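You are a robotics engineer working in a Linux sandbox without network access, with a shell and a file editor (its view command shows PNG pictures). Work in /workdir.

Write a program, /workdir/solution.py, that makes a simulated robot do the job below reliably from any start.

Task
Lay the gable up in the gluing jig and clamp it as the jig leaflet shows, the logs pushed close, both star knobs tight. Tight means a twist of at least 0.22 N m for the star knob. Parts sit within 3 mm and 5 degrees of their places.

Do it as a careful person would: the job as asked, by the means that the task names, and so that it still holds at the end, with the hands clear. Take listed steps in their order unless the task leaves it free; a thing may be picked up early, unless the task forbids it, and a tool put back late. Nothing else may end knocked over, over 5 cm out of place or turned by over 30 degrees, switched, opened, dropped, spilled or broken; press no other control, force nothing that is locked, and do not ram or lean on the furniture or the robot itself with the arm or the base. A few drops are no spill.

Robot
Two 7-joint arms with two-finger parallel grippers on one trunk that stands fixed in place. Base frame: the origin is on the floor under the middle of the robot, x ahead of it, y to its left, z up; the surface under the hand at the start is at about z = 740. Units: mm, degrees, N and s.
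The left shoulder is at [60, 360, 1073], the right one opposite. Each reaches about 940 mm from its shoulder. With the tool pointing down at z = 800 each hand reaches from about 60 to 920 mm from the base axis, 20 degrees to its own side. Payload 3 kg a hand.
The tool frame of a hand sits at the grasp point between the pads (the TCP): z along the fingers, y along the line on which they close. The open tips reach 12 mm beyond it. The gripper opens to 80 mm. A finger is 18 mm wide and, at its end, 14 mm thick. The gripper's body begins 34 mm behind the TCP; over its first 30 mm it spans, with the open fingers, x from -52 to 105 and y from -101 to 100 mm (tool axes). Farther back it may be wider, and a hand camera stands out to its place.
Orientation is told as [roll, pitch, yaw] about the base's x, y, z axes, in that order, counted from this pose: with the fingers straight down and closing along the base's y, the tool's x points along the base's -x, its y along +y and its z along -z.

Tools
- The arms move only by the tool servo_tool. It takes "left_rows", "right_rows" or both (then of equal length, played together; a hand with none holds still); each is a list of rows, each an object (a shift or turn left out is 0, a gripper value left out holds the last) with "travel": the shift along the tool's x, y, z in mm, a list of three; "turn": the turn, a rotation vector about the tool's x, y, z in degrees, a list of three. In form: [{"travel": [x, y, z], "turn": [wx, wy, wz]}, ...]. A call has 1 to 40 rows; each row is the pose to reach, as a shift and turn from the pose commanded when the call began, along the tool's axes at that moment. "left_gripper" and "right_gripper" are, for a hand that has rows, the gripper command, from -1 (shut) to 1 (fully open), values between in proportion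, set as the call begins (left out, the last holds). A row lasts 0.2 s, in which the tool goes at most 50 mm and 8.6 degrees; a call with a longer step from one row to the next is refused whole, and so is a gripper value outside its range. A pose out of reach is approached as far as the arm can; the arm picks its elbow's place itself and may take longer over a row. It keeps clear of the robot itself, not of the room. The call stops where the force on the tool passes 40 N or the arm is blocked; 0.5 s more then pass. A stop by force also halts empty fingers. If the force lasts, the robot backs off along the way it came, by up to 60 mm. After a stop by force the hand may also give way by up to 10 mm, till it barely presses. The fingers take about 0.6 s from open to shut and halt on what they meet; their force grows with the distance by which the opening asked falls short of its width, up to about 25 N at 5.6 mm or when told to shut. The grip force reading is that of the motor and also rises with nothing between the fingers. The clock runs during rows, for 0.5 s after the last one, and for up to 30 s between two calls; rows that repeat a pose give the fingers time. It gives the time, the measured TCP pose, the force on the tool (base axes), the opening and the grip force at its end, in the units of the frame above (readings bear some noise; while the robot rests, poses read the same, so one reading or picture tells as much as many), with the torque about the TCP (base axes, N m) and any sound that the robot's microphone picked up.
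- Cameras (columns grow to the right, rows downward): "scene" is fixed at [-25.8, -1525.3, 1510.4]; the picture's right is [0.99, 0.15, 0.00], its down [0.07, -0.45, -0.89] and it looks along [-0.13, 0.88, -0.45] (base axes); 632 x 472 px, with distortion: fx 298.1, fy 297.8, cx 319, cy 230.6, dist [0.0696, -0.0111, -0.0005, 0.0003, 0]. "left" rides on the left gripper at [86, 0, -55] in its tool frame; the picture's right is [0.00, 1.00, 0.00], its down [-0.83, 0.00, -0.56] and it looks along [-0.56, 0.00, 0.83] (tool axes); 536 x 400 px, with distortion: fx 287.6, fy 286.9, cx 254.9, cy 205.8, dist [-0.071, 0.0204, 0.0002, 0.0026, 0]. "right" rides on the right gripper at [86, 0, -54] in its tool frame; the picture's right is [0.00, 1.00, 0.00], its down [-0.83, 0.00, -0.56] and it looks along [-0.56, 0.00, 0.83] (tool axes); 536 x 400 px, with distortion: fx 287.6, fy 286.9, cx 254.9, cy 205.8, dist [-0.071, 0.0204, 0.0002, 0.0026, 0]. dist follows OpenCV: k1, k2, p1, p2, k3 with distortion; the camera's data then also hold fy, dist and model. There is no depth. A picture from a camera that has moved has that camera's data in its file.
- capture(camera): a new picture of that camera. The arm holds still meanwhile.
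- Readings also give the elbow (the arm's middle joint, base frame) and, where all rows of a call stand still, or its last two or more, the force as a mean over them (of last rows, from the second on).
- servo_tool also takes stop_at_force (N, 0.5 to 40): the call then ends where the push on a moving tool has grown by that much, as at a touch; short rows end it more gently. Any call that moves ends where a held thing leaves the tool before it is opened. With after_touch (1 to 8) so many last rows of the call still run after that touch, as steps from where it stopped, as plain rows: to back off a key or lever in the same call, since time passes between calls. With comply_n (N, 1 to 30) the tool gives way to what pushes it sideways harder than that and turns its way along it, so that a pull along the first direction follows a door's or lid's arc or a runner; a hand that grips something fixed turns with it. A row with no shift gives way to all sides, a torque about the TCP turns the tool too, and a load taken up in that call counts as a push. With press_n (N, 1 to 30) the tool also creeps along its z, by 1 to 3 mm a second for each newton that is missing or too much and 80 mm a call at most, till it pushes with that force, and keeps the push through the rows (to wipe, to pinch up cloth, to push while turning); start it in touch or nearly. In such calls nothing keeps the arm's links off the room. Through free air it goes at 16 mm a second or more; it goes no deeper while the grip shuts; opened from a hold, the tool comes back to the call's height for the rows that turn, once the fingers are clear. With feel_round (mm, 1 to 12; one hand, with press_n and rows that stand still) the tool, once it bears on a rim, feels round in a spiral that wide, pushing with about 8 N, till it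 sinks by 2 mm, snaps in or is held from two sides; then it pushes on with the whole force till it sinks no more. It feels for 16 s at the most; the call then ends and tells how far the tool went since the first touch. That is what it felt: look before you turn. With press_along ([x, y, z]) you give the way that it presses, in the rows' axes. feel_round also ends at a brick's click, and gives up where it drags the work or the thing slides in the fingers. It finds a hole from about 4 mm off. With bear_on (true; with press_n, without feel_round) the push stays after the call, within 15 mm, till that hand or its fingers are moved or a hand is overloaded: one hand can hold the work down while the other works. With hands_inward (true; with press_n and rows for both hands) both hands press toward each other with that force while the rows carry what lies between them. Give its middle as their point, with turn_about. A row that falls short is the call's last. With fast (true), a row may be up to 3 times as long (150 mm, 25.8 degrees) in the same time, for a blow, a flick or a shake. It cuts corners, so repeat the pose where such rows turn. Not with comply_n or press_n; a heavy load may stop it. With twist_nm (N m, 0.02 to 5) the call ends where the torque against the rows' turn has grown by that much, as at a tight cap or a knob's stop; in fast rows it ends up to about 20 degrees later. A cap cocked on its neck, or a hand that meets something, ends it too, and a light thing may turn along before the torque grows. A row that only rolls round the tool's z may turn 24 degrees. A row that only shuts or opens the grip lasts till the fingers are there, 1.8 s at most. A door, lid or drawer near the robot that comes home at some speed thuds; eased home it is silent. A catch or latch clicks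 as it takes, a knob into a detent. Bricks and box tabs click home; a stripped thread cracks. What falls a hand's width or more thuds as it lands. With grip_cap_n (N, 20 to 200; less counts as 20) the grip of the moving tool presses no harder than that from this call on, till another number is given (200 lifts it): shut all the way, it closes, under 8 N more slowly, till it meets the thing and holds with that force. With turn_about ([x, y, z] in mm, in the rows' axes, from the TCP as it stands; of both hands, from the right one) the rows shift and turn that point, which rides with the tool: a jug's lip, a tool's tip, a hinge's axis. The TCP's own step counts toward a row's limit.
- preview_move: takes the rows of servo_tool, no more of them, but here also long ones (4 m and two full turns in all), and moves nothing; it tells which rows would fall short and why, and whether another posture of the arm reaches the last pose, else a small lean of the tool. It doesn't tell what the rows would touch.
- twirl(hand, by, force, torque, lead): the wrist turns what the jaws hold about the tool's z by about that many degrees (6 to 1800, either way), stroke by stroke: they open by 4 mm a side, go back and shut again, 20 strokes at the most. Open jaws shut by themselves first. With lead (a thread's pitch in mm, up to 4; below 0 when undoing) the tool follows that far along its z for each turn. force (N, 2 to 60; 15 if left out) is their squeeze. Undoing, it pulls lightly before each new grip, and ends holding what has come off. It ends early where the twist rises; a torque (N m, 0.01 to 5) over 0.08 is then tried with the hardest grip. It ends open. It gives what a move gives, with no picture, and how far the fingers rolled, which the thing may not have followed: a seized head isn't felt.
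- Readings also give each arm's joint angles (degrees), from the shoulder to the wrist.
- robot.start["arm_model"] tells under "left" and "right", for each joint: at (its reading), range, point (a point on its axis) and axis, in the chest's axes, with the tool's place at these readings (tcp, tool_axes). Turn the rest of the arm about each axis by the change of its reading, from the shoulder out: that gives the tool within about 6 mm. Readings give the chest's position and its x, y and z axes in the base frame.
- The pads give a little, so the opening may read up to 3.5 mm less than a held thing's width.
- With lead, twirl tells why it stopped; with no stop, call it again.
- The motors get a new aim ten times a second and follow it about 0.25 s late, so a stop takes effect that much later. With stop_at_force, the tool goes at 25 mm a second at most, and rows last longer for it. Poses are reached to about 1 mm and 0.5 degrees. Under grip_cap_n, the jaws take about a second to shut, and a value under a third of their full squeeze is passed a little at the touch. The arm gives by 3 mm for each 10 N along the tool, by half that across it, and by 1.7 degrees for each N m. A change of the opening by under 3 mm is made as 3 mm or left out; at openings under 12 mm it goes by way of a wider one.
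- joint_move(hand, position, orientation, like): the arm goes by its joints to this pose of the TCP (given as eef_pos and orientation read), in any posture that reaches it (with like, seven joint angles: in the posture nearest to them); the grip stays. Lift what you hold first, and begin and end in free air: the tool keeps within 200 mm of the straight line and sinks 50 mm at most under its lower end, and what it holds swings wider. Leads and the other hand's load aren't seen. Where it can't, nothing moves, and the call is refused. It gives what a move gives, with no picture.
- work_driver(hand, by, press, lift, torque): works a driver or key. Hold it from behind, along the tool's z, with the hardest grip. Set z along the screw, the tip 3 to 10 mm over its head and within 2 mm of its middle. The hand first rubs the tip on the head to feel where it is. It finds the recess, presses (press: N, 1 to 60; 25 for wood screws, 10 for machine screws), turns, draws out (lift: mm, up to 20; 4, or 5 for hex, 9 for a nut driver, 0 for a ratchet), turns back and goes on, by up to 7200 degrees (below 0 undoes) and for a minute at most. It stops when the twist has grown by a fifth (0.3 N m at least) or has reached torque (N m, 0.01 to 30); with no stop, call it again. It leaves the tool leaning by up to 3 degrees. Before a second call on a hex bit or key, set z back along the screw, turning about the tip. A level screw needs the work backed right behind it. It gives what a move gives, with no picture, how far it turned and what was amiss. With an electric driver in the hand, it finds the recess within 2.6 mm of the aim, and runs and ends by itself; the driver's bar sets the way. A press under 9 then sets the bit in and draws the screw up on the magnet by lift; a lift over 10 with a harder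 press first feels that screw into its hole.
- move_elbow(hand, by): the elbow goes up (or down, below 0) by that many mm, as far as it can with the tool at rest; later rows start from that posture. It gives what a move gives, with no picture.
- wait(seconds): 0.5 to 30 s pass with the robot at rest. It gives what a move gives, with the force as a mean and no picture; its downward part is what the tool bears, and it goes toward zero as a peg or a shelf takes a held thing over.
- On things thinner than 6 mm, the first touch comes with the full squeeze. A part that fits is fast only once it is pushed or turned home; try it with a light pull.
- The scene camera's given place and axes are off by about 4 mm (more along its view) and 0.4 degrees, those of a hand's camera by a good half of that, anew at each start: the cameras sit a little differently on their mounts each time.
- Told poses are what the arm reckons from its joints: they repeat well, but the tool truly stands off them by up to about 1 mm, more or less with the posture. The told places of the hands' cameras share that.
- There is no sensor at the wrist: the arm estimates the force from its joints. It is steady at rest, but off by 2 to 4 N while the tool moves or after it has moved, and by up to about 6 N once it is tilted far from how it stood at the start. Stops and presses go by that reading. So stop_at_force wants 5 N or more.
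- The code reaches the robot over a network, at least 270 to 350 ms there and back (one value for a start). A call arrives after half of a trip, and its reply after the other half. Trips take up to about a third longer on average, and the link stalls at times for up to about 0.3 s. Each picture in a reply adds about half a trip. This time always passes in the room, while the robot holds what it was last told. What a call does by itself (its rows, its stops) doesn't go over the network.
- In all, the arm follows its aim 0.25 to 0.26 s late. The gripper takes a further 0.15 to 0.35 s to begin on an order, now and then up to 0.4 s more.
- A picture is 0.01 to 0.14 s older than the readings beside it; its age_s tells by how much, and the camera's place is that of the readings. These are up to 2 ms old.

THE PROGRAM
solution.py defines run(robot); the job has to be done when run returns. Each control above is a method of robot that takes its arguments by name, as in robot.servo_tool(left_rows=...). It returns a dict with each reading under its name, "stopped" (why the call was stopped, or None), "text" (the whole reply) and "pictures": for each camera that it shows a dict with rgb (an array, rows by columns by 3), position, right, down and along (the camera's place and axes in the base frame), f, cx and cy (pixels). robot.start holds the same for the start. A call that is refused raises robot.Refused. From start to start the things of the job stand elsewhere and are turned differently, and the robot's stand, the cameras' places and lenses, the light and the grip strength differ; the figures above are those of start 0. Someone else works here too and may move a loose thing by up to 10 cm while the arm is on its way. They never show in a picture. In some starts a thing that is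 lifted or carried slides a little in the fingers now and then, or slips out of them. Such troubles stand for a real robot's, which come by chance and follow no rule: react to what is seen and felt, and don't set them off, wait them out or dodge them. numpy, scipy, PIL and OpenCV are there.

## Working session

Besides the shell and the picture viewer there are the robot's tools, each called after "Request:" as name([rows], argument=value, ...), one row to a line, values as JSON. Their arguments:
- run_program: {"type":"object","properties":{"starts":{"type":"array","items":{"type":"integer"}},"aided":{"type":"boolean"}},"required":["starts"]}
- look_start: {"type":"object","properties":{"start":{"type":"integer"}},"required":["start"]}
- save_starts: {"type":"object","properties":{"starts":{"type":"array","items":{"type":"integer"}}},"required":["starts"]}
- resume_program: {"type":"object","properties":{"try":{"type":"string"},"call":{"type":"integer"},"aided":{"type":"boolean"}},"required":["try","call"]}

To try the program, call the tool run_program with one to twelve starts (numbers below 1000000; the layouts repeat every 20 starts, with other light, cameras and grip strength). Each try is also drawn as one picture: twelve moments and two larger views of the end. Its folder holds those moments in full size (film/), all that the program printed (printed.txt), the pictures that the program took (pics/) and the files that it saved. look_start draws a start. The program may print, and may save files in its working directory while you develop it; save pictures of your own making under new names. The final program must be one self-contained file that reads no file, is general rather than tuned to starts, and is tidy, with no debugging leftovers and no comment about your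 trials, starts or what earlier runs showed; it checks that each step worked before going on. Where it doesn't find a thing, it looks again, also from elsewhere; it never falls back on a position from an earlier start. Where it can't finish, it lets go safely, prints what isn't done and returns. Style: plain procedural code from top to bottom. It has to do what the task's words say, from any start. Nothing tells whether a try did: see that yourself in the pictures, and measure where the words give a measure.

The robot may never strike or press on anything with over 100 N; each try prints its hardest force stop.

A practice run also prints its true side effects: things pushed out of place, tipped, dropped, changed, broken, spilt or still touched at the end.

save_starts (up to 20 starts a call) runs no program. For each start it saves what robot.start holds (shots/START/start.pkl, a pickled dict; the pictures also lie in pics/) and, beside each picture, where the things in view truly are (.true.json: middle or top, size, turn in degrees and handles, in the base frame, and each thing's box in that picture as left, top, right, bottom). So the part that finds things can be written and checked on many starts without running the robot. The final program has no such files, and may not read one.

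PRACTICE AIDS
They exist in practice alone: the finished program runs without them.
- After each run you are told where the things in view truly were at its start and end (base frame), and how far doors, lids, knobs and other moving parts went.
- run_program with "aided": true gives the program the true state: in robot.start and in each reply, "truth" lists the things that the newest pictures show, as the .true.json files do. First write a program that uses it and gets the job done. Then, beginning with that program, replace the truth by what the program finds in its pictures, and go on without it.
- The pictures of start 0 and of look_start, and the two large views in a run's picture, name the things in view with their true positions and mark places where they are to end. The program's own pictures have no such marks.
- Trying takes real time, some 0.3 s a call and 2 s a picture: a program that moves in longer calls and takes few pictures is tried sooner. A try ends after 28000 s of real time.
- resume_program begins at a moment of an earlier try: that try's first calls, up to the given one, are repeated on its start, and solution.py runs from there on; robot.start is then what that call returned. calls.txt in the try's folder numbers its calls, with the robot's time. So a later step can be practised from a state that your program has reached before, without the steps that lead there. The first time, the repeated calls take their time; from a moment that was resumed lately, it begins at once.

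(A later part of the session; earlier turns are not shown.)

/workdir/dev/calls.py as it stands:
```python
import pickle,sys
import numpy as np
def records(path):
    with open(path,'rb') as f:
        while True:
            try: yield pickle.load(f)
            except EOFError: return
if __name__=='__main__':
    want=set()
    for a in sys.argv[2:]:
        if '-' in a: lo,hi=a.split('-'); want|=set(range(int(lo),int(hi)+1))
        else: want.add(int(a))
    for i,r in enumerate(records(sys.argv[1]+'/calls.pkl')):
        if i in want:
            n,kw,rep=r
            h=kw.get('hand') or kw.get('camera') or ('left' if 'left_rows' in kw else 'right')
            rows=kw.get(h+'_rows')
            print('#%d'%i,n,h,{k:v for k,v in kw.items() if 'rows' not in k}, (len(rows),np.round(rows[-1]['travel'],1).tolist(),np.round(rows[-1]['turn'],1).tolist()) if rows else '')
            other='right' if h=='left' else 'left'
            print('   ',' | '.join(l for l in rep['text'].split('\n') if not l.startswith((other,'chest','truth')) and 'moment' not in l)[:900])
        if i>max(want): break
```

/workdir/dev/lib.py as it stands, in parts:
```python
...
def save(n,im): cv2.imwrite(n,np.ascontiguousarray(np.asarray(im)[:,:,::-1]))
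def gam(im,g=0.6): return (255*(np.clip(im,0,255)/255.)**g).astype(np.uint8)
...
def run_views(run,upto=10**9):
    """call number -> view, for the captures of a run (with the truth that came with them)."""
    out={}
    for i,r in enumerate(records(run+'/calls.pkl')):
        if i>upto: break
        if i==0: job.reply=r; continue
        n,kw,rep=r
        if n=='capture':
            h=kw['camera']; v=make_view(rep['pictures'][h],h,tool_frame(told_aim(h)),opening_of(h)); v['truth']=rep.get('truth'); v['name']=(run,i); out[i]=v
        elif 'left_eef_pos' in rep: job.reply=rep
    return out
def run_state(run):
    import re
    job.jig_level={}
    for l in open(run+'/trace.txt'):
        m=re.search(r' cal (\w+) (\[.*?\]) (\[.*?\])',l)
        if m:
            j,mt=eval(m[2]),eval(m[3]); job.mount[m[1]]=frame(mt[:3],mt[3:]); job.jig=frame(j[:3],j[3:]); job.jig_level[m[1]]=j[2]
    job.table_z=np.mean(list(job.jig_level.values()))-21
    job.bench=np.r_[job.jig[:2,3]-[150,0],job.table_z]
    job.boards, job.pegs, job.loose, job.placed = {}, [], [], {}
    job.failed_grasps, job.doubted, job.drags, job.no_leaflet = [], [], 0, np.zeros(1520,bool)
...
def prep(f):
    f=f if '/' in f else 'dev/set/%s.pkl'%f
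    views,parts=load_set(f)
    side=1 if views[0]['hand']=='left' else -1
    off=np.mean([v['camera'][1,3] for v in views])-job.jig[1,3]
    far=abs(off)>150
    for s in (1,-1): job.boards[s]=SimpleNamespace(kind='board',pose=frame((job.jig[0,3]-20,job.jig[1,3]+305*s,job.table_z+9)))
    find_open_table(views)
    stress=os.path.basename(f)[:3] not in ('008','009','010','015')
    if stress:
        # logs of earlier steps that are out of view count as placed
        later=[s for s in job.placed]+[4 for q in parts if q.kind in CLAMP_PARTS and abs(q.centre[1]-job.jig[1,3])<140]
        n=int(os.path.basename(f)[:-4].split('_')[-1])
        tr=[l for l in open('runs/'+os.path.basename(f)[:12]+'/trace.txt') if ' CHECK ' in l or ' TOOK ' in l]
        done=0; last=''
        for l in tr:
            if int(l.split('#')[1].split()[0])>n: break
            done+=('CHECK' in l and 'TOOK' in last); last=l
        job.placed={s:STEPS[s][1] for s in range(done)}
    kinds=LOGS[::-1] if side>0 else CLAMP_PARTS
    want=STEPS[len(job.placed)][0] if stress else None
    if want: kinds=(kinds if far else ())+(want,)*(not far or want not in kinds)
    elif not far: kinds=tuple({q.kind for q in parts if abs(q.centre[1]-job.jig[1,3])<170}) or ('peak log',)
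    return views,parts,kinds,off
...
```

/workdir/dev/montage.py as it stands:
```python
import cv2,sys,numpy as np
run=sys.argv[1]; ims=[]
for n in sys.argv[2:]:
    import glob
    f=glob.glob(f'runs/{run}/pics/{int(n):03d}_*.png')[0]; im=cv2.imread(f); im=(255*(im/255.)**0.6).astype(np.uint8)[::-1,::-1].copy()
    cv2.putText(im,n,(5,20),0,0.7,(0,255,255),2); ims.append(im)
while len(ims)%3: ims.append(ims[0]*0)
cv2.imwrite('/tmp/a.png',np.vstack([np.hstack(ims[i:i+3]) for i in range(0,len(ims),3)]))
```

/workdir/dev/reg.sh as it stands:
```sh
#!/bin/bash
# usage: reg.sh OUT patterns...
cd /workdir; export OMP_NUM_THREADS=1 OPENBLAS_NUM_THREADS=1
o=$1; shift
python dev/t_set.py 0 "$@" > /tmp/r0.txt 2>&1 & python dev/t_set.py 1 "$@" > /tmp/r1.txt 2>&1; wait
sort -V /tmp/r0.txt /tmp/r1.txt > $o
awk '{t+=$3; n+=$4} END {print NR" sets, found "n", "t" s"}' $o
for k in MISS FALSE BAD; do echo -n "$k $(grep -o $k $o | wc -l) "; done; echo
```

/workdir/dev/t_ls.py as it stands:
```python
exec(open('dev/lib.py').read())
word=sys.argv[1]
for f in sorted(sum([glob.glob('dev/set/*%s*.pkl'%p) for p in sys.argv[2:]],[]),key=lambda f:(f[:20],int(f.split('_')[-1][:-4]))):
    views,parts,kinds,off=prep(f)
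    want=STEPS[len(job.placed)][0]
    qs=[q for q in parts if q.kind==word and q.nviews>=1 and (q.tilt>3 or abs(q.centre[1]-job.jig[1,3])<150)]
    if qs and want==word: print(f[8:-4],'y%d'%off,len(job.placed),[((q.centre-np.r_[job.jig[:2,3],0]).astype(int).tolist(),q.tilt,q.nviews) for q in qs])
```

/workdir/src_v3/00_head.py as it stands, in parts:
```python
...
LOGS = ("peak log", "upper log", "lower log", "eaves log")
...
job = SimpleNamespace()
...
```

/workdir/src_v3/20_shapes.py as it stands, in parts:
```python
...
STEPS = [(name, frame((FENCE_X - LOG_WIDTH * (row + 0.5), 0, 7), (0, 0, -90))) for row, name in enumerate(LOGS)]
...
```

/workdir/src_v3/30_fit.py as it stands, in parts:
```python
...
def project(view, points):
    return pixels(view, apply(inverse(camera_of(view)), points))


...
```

```bash
cd /workdir; export OMP_NUM_THREADS=1 OPENBLAS_NUM_THREADS=1; python - <<'E'
s=open('dev/lib.py').read()
a=s.index("        tr=[l for l in open('runs/'"); b=s.index("        job.placed={s:STEPS[s][1] for s in range(done)}")
s=s[:a]+"        done=done_at('runs/'+os.path.basename(f)[:12],n)\n"+s[b:]
s+='''
def done_at(run,call):
    done=0; armed=False
    for l in open(run+'/trace.txt'):
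        if int(l.split('#')[1].split()[0])>call or done==12: break
        if ' TOOK ' in l: armed=STEPS[done][0] in LOGS
        if 'MISHAP' in l or 'ASIDE' in l: armed=False
        if 'thread True' in l: armed=True
        if armed and ' CHECK '+STEPS[done][0] in l: done+=1; armed=False
    return min(done,11)
'''
open('dev/lib.py','w').write(s)
s=open('dev/mk_resume.py').read()
a=s.index("    for l in open(run+'/trace.txt'):"); b=s.index("    for i,r in enumerate")
open('dev/mk_resume.py','w').write(s[:a]+"    done=done_at(run,call)\n"+s[b:])
E
python dev/t_ls.py washer 023; python dev/t_ls.py knob 023
```

```text
023_start181_351 y-324 8 [([19, -114, 762], 0, 1)]
023_start182_268 y-326 8 [([22, -75, 762], 0, 1)]
023_start182_303 y-326 9 [([11, -44, 789], 180, 1)]
023_start182_311 y-1 9 [([11, -44, 789], 180, 3)]
023_start182_345 y-45 9 [([11, -44, 789], 180, 4)]
023_start182_373 y-326 9 [([11, -44, 789], 180, 1)]
023_start182_485 y-46 9 [([11, -44, 789], 180, 4)]
023_start184_351 y-19 9 [([27, -41, 797], 49, 3)]
023_start184_385 y-66 9 [([27, -41, 797], 49, 3)]
023_start184_491 y-19 9 [([27, -41, 797], 49, 4)]
023_start184_981 y-64 9 [([27, -41, 797], 49, 4)]
023_start185_422 y-323 9 [([-1, -220, 759], 53, 4)]
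023_start185_430 y1 9 [([-1, -220, 759], 53, 1)]
023_start185_448 y-533 9 [([-1, -220, 759], 53, 1)]
023_start185_456 y-368 9 [([-1, -220, 759], 53, 2)]
023_start185_464 y-43 9 [([-1, -220, 759], 53, 2)]
023_start185_526 y-368 9 [([-1, -220, 759], 53, 2)]
023_start187_377 y-324 8 [([-16, -214, 755], 22, 4)]
023_start187_395 y-324 8 [([-16, -214, 755], 22, 4), ([31, 13, 768], 29, 1)]
023_start187_403 y0 8 [([-16, -214, 755], 22, 2), ([31, 13, 768], 29, 4)]
023_start187_412 y324 8 [([31, 13, 768], 29, 1)]
023_start187_421 y-535 8 [([-15, -214, 755], 22, 1)]
023_start187_429 y-369 8 [([-16, -214, 755], 22, 2)]
023_start187_437 y-46 8 [([-16, -214, 755], 22, 1), ([31, 13, 768], 29, 3)]
023_start187_471 y-324 9 [([31, 13, 768], 29, 1)]
023_start187_479 y0 9 [([31, 13, 768], 29, 4)]
023_start187_488 y324 9 [([31, 13, 768], 29, 1)]
023_start187_513 y-46 9 [([31, 13, 768], 29, 3)]
023_start187_549 y0 9 [([31, 13, 768], 29, 4)]
023_start188_327 y-323 9 [([12, -104, 762], 0, 1)]
023_start189_407 y-325 8 [([-4, -221, 761], 24, 4)]
023_start189_430 y-325 9 [([1, -220, 761], 90, 4)]
023_start189_438 y-12 9 [([1, -220, 761], 90, 1)]
023_start189_456 y-536 9 [([0, -221, 761], 90, 1)]
023_start189_464 y-370 9 [([1, -220, 761], 90, 3)]
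023_start189_472 y-56 9 [([1, -220, 761], 90, 2)]
023_start189_578 y-12 9 [([1, -220, 761], 90, 1)]
023_start189_814 y-370 9 [([1, -220, 761], 90, 3)]
023_start189_1060 y-325 9 [([1, -220, 761], 90, 4)]
023_start189_1242 y-69 9 [([1, -220, 761], 90, 4)]
023_start189_1266 y-36 9 [([1, -220, 761], 90, 3)]
023_start190_301 y-324 8 [([31, 8, 768], 30, 1)]
023_start190_324 y-324 9 [([31, 8, 768], 30, 1)]
023_start190_332 y-7 9 [([31, 8, 768], 30, 4)]
023_start190_341 y324 9 [([31, 8, 768], 30, 1)]
023_start190_366 y-52 9 [([31, 8, 768], 30, 3)]
023_start190_394 y-324 9 [([31, 8, 768], 30, 1)]
023_start190_458 y-324 9 [([34, 7, 762], 0, 1)]
023_start190_466 y-6 9 [([34, 7, 762], 0, 4)]
023_start190_488 y-325 9 [([56, -5, 762], 0, 1)]
023_start190_496 y-6 9 [([56, -5, 762], 0, 4)]
023_start193_478 y-318 9 [([27, -69, 762], 180, 1)]
023_start181_400 y-323 10 [([-9, -130, 771], 0, 1)]
023_start181_470 y0 11 [([-123, 26, 750], 180, 2)]
023_start186_360 y-328 11 [([57, -134, 771], 180, 2)]
023_start188_393 y0 11 [([81, 3, 771], 180, 4)]
023_start190_529 y-324 10 [([-12, -104, 771], 0, 1)]
023_start190_603 y-4 11 [([1, -5, 794], 90, 3)]
023_start190_683 y-51 11 [([2, -5, 794], 90, 3)]
023_start193_546 y-319 11 [([49, -96, 771], 0, 1)]
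```

```bash
cd /workdir; export OMP_NUM_THREADS=1 OPENBLAS_NUM_THREADS=1; cat > dev/t_see.py <<'E'
exec(open('dev/lib.py').read())
# args: set:x,y,z  crops round a point in all four views
rows=[]
for a in sys.argv[1:]:
    f,c=a.split(':'); views,parts,kinds,off=prep('023_start'+f if len(f)<9 else f); c=np.array(eval(c))+np.r_[job.jig[:2,3],0]
    row=[]
    for v in views:
        u=project(v,c); im=cv2.getRectSubPix(gam(v['image']),(70,46),(float(u[0]),float(u[1])))
        row.append(cv2.resize(im,None,fx=5,fy=5,interpolation=cv2.INTER_CUBIC)[::-1,::-1])
    rows.append(np.hstack(row))
save('/tmp/a.png',np.vstack(rows))
E
python dev/t_see.py 182_311:11,-44,789 184_351:27,-41,797 185_422:-1,-220,759 187_403:31,13,768 189_430:1,-220,761 190_332:31,8,768
```

```text
(no output)
```

View /tmp/a.png

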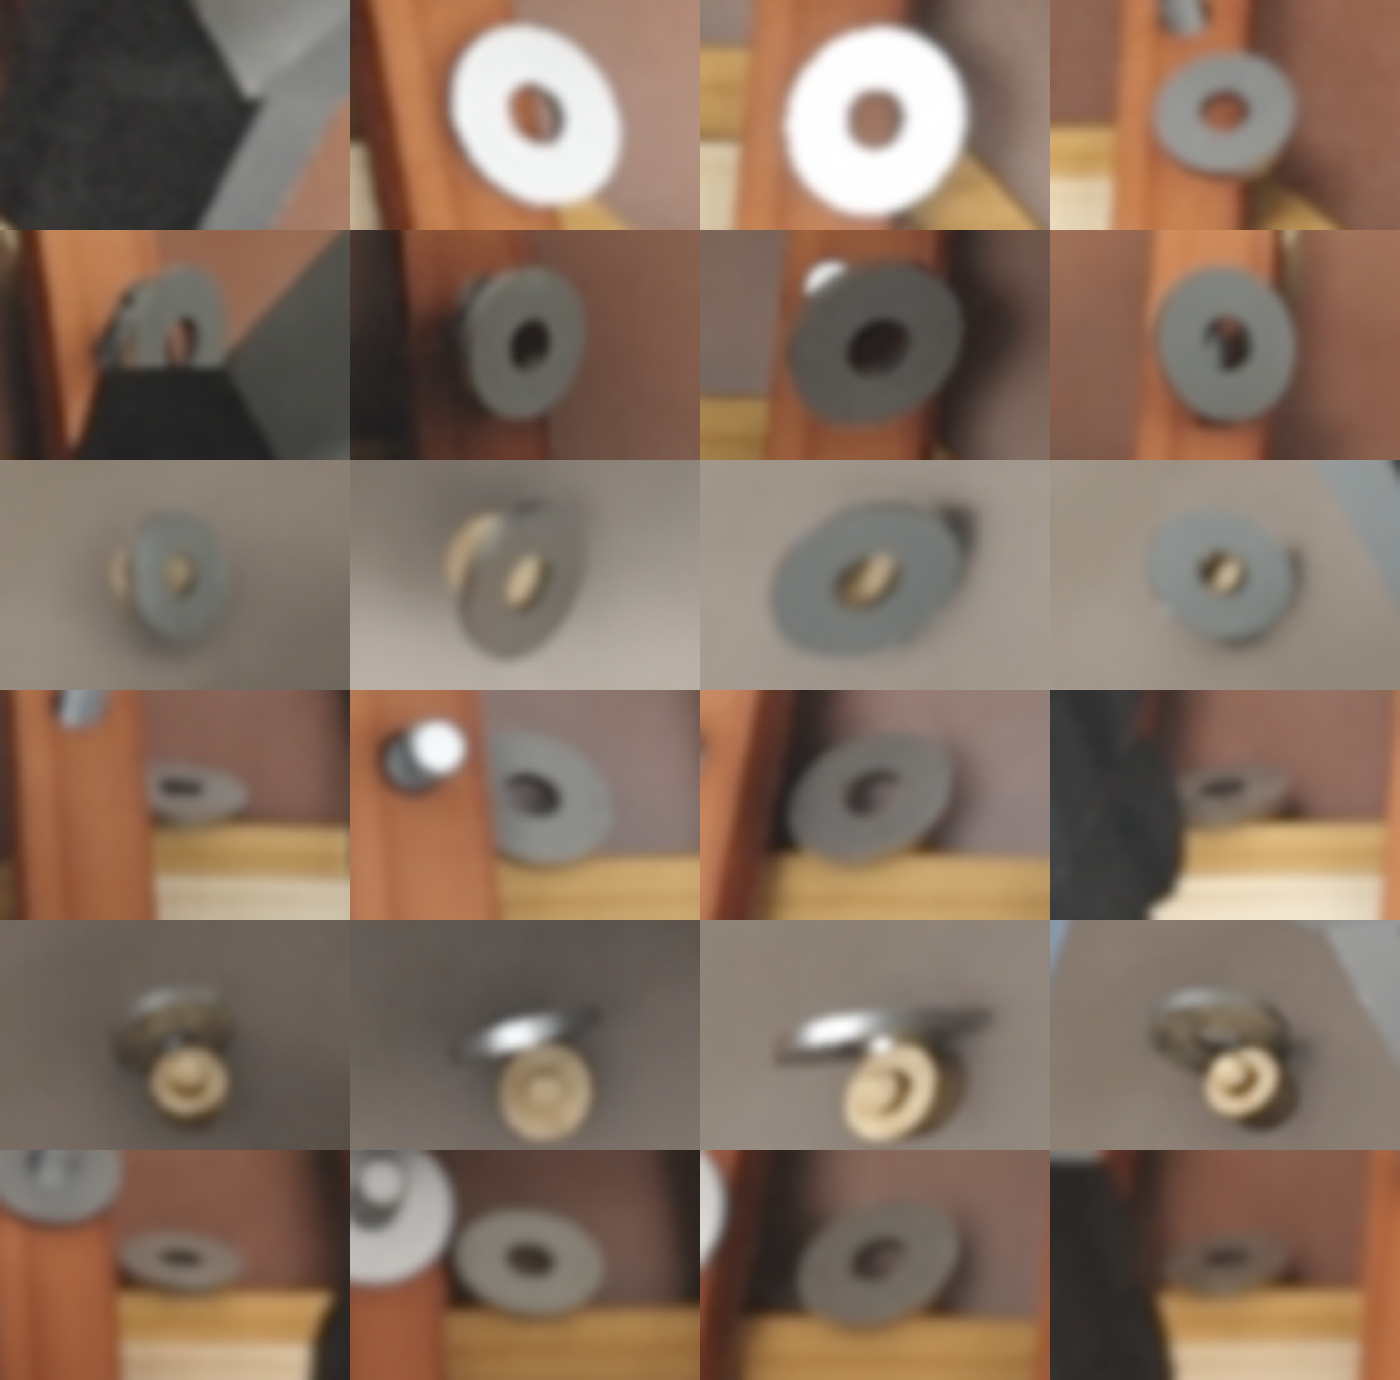

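```bash
cd /workdir; for r in runs/0{09,10,15,16,23,24,25}_start*; do grep -h 'slipped' $r/printed.txt | sed "s|Setback: the ||; s| slipped.*||" | tr '\n' ',' | sed "s|^|${r:5} |; s|$|\n|"; done | grep ' '; ls -d runs/0{09,10,15,16,23,24,25}_start* | wc -l; for r in runs/0{09,10,15,16,23,25}_start*; do grep -h -B4 'MISHAP.*slipped' $r/trace.txt | grep 'TOOK\|slipped\|stop' | cut -c1-120 | sed "s|^|${r:5} |"; done | head -60
```

```text
009_start105 Trying again: the lower log,
009_start116 Trying again: the peak log,
010_start123 eaves log,
015_start147 lower log,lower log,
015_start158 peak log,peak log,peak log,eaves log,
023_start181 knob,
023_start182 lower log,
023_start185 bar,
023_start187 bar,
024_start200 peak log,
024_start208 eaves log,
53
009_start105  372 #159    stop servo_tool [320.4, 319.9, 790.9] F [1.2, -1.5, -1.5] w 0.0 stopped in row 4 (left hand): the held thin
009_start105  373 #159 MISHAP in take the lower log slipped out of the fingers
009_start116 2866 #1427 TOOK peak log [-0.1, 0.0, 8.5, -90.0, -0.1, 180.0] w 14.0
009_start116 2866 #1428    stop servo_tool [471.2, -27.3, 846.2] F [-1.5, 0.3, 0.0] w 0.0 stopped in row 5 (right hand): the held thi
009_start116 2868 #1428 MISHAP in set_aside the peak log slipped out of the fingers
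010_start123  211 #91 TOOK eaves log [-30.0, 0.0, 7.8, 180.0, -0.1, 180.0] w 19.0
010_start123  211 #92    stop servo_tool [645.6, 268.4, 844.8] F [-0.2, 1.6, -1.0] w 0.0 stopped in row 4 (left hand): the held thing
010_start123  213 #92 MISHAP in put the eaves log slipped out of the fingers
015_start147  168 #72 TOOK lower log [-10.1, 0.0, 8.9, -180.0, 0.2, -180.0] w 18.7
015_start147  168 #73    stop servo_tool [483.1, 124.1, 845.4] F [1.0, -0.1, -0.1] w 0.0 stopped in row 10 (left hand): the held thin
015_start147  170 #73 MISHAP in put the lower log slipped out of the fingers
015_start147  202 #87 TOOK lower log [-10.0, 0.0, 7.7, -180.0, 0.1, -180.0] w 18.7
015_start147  202 #88    stop servo_tool [441.7, 180.6, 843.0] F [1.3, 1.2, -2.3] w 0.0 stopped in row 3 (left hand): the held thing 
015_start147  204 #88 MISHAP in put the lower log slipped out of the fingers
015_start158   86 #34 TOOK peak log [-0.3, 0.0, 8.6, 180.0, -0.2, 180.0] w 18.6
015_start158   86 #35    stop servo_tool [539.3, 332.7, 845.8] F [-0.8, 0.5, -1.6] w 0.0 stopped in row 7 (left hand): the held thing
015_start158   88 #35 MISHAP in put the peak log slipped out of the fingers
015_start158  122 #49 TOOK peak log [-0.2, 0.0, 7.9, -180.0, -0.0, -180.0] w 18.6
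015_start158  122 #50    stop servo_tool [538.5, 334.0, 845.0] F [-1.6, -1.0, -1.8] w 0.0 stopped in row 6 (left hand): the held thin
015_start158  123 #50 MISHAP in put the peak log slipped out of the fingers
015_start158  156 #64 TOOK peak log [-0.1, 0.0, 7.8, 180.0, 0.0, 180.0] w 18.6
015_start158  156 #65    stop servo_tool [536.1, 354.7, 845.0] F [-1.4, -0.5, -3.5] w 0.0 stopped in row 4 (left hand): the held thin
015_start158  158 #65 MISHAP in put the peak log slipped out of the fingers
015_start158  320 #136 TOOK eaves log [-30.4, 0.0, 8.4, -180.0, 0.0, -180.0] w 18.6
015_start158  320 #137    stop servo_tool [578.9, 209.1, 845.1] F [-0.7, -0.8, -1.2] w 0.0 stopped in row 7 (left hand): the held thi
015_start158  322 #137 MISHAP in put the eaves log slipped out of the fingers
023_start181 1200 #451 TOOK knob [-0.4, 0.0, 12.5, 180.0, -0.2, -165.1] w 34.7
023_start181 1200 #452    stop servo_tool [484.8, -36.2, 844.6] F [0.0, -0.5, 0.4] w 4.1 stopped in row 5 (right hand): the held thin
023_start181 1202 #452 MISHAP in put the knob slipped out of the fingers
023_start182  167 #72 TOOK lower log [-10.1, 0.0, 7.9, -180.0, -0.2, -180.0] w 18.5
023_start182  167 #73    stop servo_tool [398.2, 360.7, 845.2] F [0.4, 1.6, 0.3] w 0.0 stopped in row 10 (left hand): the held thing 
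023_start182  170 #73 MISHAP in put the lower log slipped out of the fingers
023_start185  900 #361    stop servo_tool [473.6, 23.0, 815.0] F [-1.6, 0.3, 0.4] w 0.0 stopped in row 4 (left hand): the held thing 
023_start185  902 #361 MISHAP in take the bar slipped out of the fingers
023_start187  764 #320    stop servo_tool [640.1, -288.3, 794.2] F [-1.4, 0.1, -0.5] w 0.0 stopped in row 4 (right hand): the held th
023_start187  766 #320 MISHAP in take the bar slipped out of the fingers
```

```bash
cd /workdir; export OMP_NUM_THREADS=1 OPENBLAS_NUM_THREADS=1; awk '{split($2,a,"#"); if (a[2]>=352 && a[2]<=400) print}' runs/023_start186/trace.txt | cut -c1-220 | head -30; python dev/montage.py 023_start186 $(ls runs/023_start186/pics | grep 'png' | cut -d_ -f1 | sed 's/^0*//' | awk '$1>362 && $1<400' | sort -n | head -9)
```

```text
 960 #352      fit jig 1 0.51 moved [0.2, -1.7, -0.0]
 960 #352   jig [469.0, 120.4, 761.6, 0.0, 0.2, 0.9] [([468.0, 121.0, 771.0], -89.0, 0)]
 960 #352      fit knob 6 0.14 moved [0.0, 0.1, 0.7]
 960 #352 CHECK knob [0.0, 0.1, 0.7] 0.0 0.14
 972 #360   loose knob [524,-14,764,1,1,-169] 0.42
 972 #360 SEARCHED knob [([524.5, -13.5, 764.4, 0.8, 1.3, -169.1], 0.42)] [([502.0, 157.0, 801.0], 93.0, 0), ([525.0, -13.0, 771.0], -108.0, 180)]
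1012 #363      fit knob 1 0.31 moved [1.3, 1.0, 0.5]
1012 #363 grasp knob left [524.3, -13.3, 776.5, 0.3, -1.5, -34.1] open 47.8 cost 1.49 
1022 #367 TOOK knob [-0.1, 0.0, 12.0, 179.8, 0.2, -45.3] w 34.6
1024 #369      fit knob 1 0.31 moved [-0.7, 0.4, 1.8]
1024 #369 held [-0.0, 0.0, 10.6, 178.2, 1.7, -45.8] world [503.5, 86.0, 834.4, -1.6, -1.7, -164.1] [([502.0, 157.0, 801.0], 93.0, 0), ([503.0, 86.0, 840.0], -104.0, 178)]
1024 #369      fit jig 1 0.7 moved [-1.4, 1.6, -0.0]
1024 #369   jig [467.6, 122.0, 763.8, 0.0, 0.2, 1.1] [([468.0, 121.0, 771.0], -89.0, 0)]
1029 #372      fit knob 1 0.33 moved [-0.7, 0.0, 0.7]
1029 #372 held [0.0, -0.3, 10.2, 177.9, 2.1, -45.8] world [502.9, 87.3, 809.5, -0.3, -0.5, -163.9] [([502.0, 157.0, 801.0], 93.0, 0), ([502.0, 87.0, 815.0], -104.0, 179)]
1029 #372 thread True [502.7, 87.8, 819.7, -0.1, -2.4, -29.7] [502.2, 87.9, 813.8, -0.1, -2.3, -29.6]
1029 #373    stop twirl [502.1, 89.3, 818.3] F [-1.0, 0.6, -1.0] w 16.3 the grip shut on nothing ['fingers rolled: 230.0']
1052 #374    stop twirl [502.7, 88.2, 819.9] F [-0.5, -0.6, -0.2] w 26.2  ['fingers rolled: 1080.0']
1114 #375    stop twirl [501.8, 88.0, 820.9] F [-1.4, -1.1, -0.9] w 25.8  ['fingers rolled: 900.0']
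1174 #376    stop twirl [501.6, 87.1, 822.5] F [-1.4, -1.3, -1.8] w 25.8  ['fingers rolled: 900.0']
1234 #377    stop twirl [501.5, 88.0, 822.5] F [-1.0, -0.9, -1.1] w 25.8  ['fingers rolled: 900.0']
1296 #378 MISHAP in put the knob did not tighten
1305 #380      fit jig 1 0.53 moved [0.2, -0.2, 0.1]
1305 #380   jig [467.8, 121.8, 764.0, 0.0, 0.2, 1.2] [([469.0, 121.0, 771.0], -89.0, 0)]
1305 #380      fit knob 6 0.23 moved [0.0, 0.0, 1.3]
1305 #380 CHECK knob [0.0, 0.0, 1.3] 0.0 0.23
1325 #389   loose 
1359 #397   loose 
```

View /tmp/a.png

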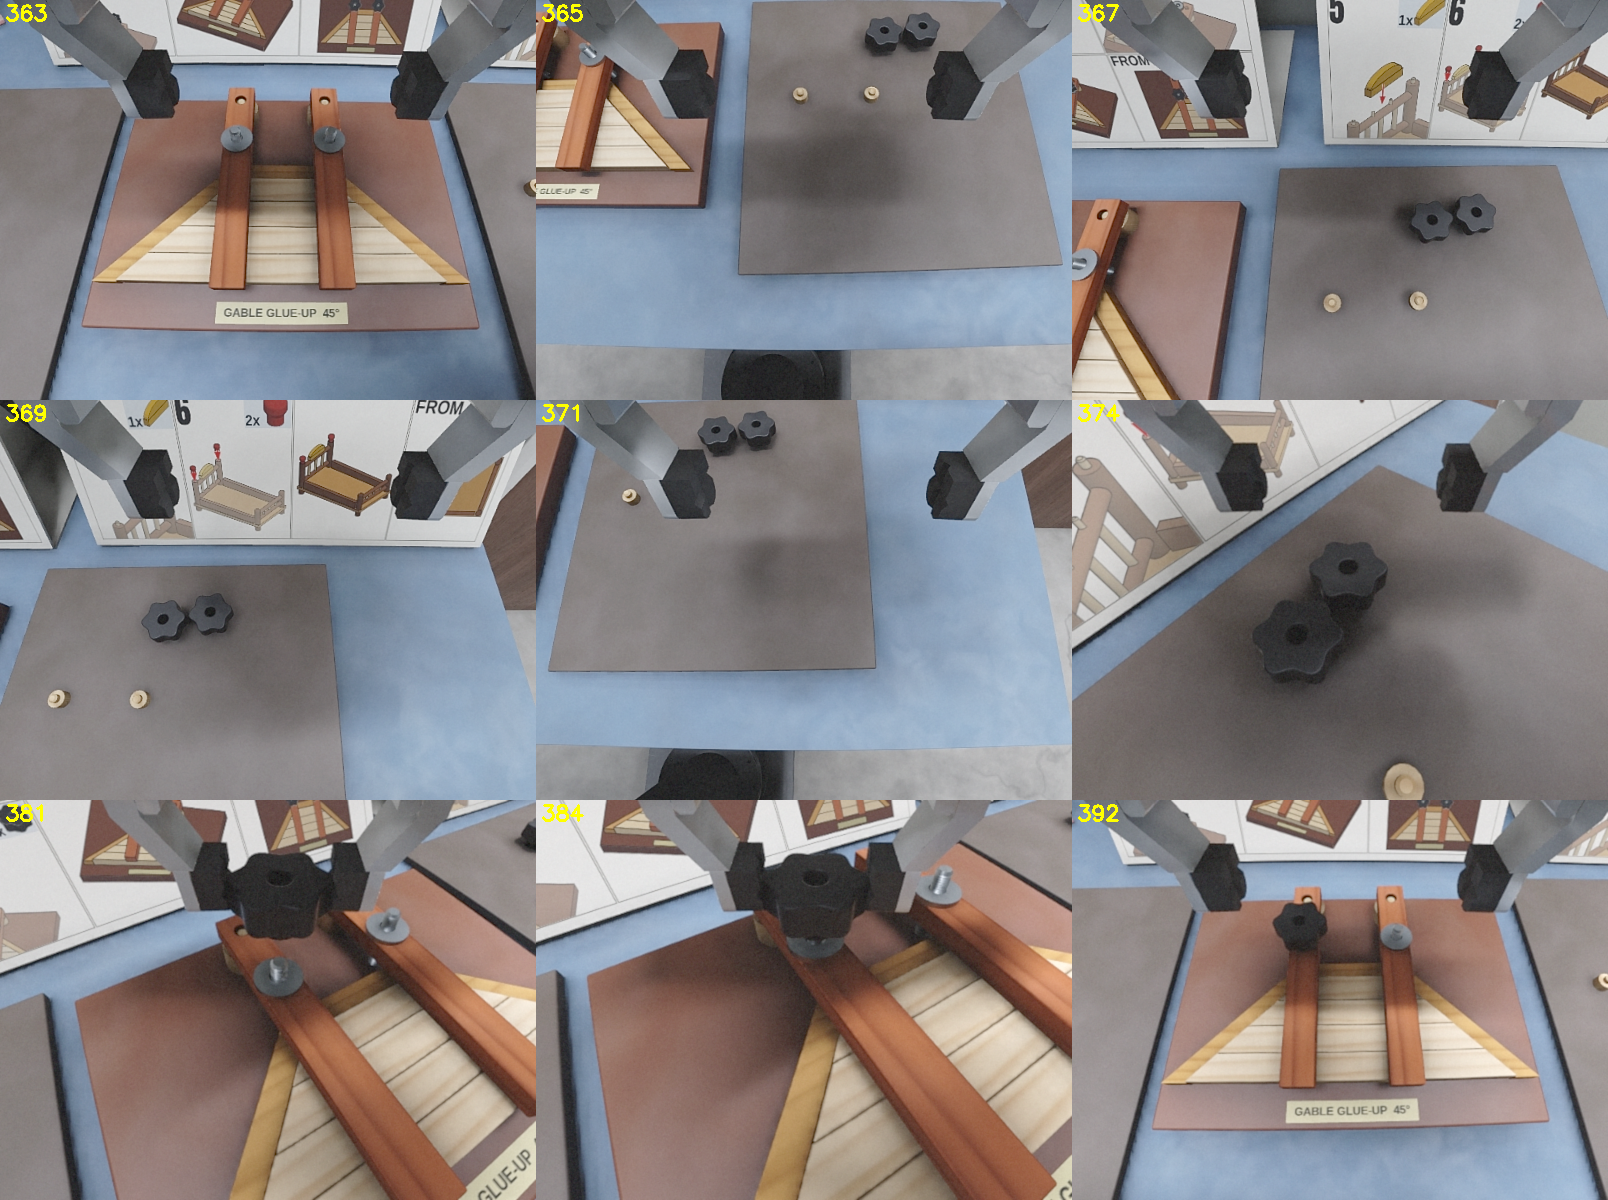

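```bash
cd /workdir; export OMP_NUM_THREADS=1 OPENBLAS_NUM_THREADS=1; grep -h 'CHECK knob' runs/0{15,23}_start*/trace.txt | awk '{print $NF}' | sort -n | tr '\n' ' '; echo; cat dev/t_chk.py; cat dev/ed.py
ls dev/set | grep 023 | sed 's/.pkl//' > /tmp/all023.txt; (time dev/reg.sh dev/r_023_before.txt 023_start182_3 023_start184_3 023_start185_4 023_start187_377 023_start187_403 023_start187_479 023_start189_4 023_start190_33 023_start190_603 023_start186_3 023_start181_470 023_start188_393) 2>&1 | tail -5; cut -c1-230 dev/r_023_before.txt
```

```text
0.12 0.12 0.14 0.14 0.14 0.14 0.14 0.14 0.14 0.14 0.15 0.16 0.21 0.22 0.22 0.22 0.22 0.23 0.23 0.23 0.23 0.23 0.24 0.25 0.46 0.46 0.48 0.48 0.5 0.5 0.51 0.51 0.51 0.51 0.51 0.51 0.52 0.52 0.52 0.52 0.52 0.52 0.53 0.53 0.54 0.54 0.54 0.54 0.55 0.55 0.57 0.57 0.57 0.57 0.57 0.57 0.58 0.58 0.58 0.58 0.58 0.58 0.58 0.58 0.59 0.59 0.59 0.59 0.59 0.59 0.6 0.6 0.6 0.6 0.61 0.61 0.61 0.61 0.62 0.62 0.64 0.64 
exec(open('dev/lib.py').read())
import re,collections
R=collections.defaultdict(list)
for run in sorted(glob.glob('runs/015_*')+glob.glob('runs/010_*')+glob.glob('runs/009_*')):
    if not os.path.exists(run+'/calls.pkl'): continue
    try: vs=run_setup(run)
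    except Exception as e: print(run,e); continue
    done=0; last=''
    for l in open(run+'/trace.txt'):
        if '  jig ' in l: j=eval(re.search(r'jig (\[.*?\])',l)[1]); job.jig=frame(j[:3],j[3:])
        if ' CHECK ' in l or ' TOOK ' in l:
            if 'CHECK' in l and 'TOOK' in last:
                done+=1; n=int(l.split('#')[1].split()[0])
                if n not in vs or done>12: last=l; continue
                job.placed={s:STEPS[s][1] for s in range(done)}
                for s,tag in ((done-1,'there'),(done,'absent')):
                    if s<12:
                        sh,t,sc=misplacement(vs[n],s); R[(STEPS[s][0].split()[-1],tag)].append((sc,np.linalg.norm(sh[:2]),sh[2]))
            last=l
for k in sorted(R):
    a=np.array(R[k]); print(k,len(a),'score',np.round(np.percentile(a[:,0],[0,5,50,95,100]),2),'xy',np.round(np.percentile(a[:,1],[0,50,100]),1),'z',np.round(np.percentile(a[:,2],[0,50,100]),1))
def sub(f,a,b,n=1):
    f='/workdir/src/'+f if not f.startswith('/') else f
    s=open(f).read(); assert s.count(a)==n,(f,a,s.count(a))
    open(f,'w').write(s.replace(a,b))
def between(f,a,b,new):
    f='/workdir/src/'+f
    s=open(f).read(); i=s.index(a); j=s.index(b,i) if b else len(s)
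    open(f,'w').write(s[:i]+new+s[j:])
MISS 20 FALSE 0 BAD 1 

real	3m17.410s
user	5m13.381s
sys	0m3.879s
023:181_470 y0 1s 1 
023:182_303 y-326 6s 2 
023:182_311 y-1 1s 0 MISS washer [11,-44,789] T180 n3
023:182_320 y324 2s 0 
023:182_329 y-536 3s 2 
023:182_337 y-371 5s 2 
023:182_345 y-45 1s 0 MISS washer [11,-44,789] T180 n4
023:182_354 y369 1s 0 
023:182_363 y-581 9s 1 
023:182_373 y-326 6s 2 
023:184_39 y326 14s 0 MISS eaves log [5,301,756] T0 n3 | MISS lower log [-186,244,752] T14 n2 | MISS upper log [70,293,756] T0 n4 | MISS peak log [-89,354,756] T0 n2
023:184_318 y-322 6s 3 
023:184_343 y-322 6s 2 
023:184_351 y-19 1s 0 MISS washer [27,-41,797] T49 n3
023:184_360 y327 1s 0 
023:184_369 y-533 4s 2 
023:184_377 y-367 6s 2 
023:184_385 y-66 2s 0 MISS washer [27,-41,797] T49 n3
023:184_394 y372 1s 0 
023:185_422 y-323 7s 2 MISS washer [-1,-220,759] T53 n4
023:185_430 y1 1s 0 
023:185_439 y326 2s 0 
023:185_448 y-533 5s 2 
023:185_456 y-368 6s 2 MISS washer [-1,-220,759] T53 n2
023:185_464 y-43 1s 0 MISS washer [-1,-220,759] T53 n2
023:185_473 y371 1s 0 
023:185_482 y-579 4s 2 
023:186_323 y-326 4s 2 
023:186_360 y-328 30s 1 BAD knob 0.39 e6.7 T1/180 Y0 n2
023:186_389 y-327 21s 0 
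023:186_397 y-3 35s 0 
023:187_377 y-324 5s 3 MISS washer [-16,-214,755] T22 n4
023:187_403 y0 1s 0 MISS washer [-16,-214,755] T22 n2 | MISS washer [31,13,768] T29 n4
023:187_479 y0 1s 0 MISS washer [31,13,768] T29 n4
023:188_393 y0 3s 1 
023:189_44 y324 11s 3 
023:189_407 y-325 8s 3 MISS washer [-4,-221,761] T24 n4
023:189_430 y-325 8s 2 MISS washer [1,-220,761] T90 n4
023:189_438 y-12 2s 0 
023:189_447 y324 2s 0 
023:189_456 y-536 6s 2 
023:189_464 y-370 7s 2 MISS washer [1,-220,761] T90 n3
023:189_472 y-56 3s 0 MISS washer [1,-220,761] T90 n2
023:189_481 y370 1s 0 
023:189_490 y-581 6s 2 
023:190_332 y-7 1s 0 MISS washer [31,8,768] T30 n4
023:190_603 y-4 40s 1 knob 0.28 e1.4 T90/90 Y0 n3
```

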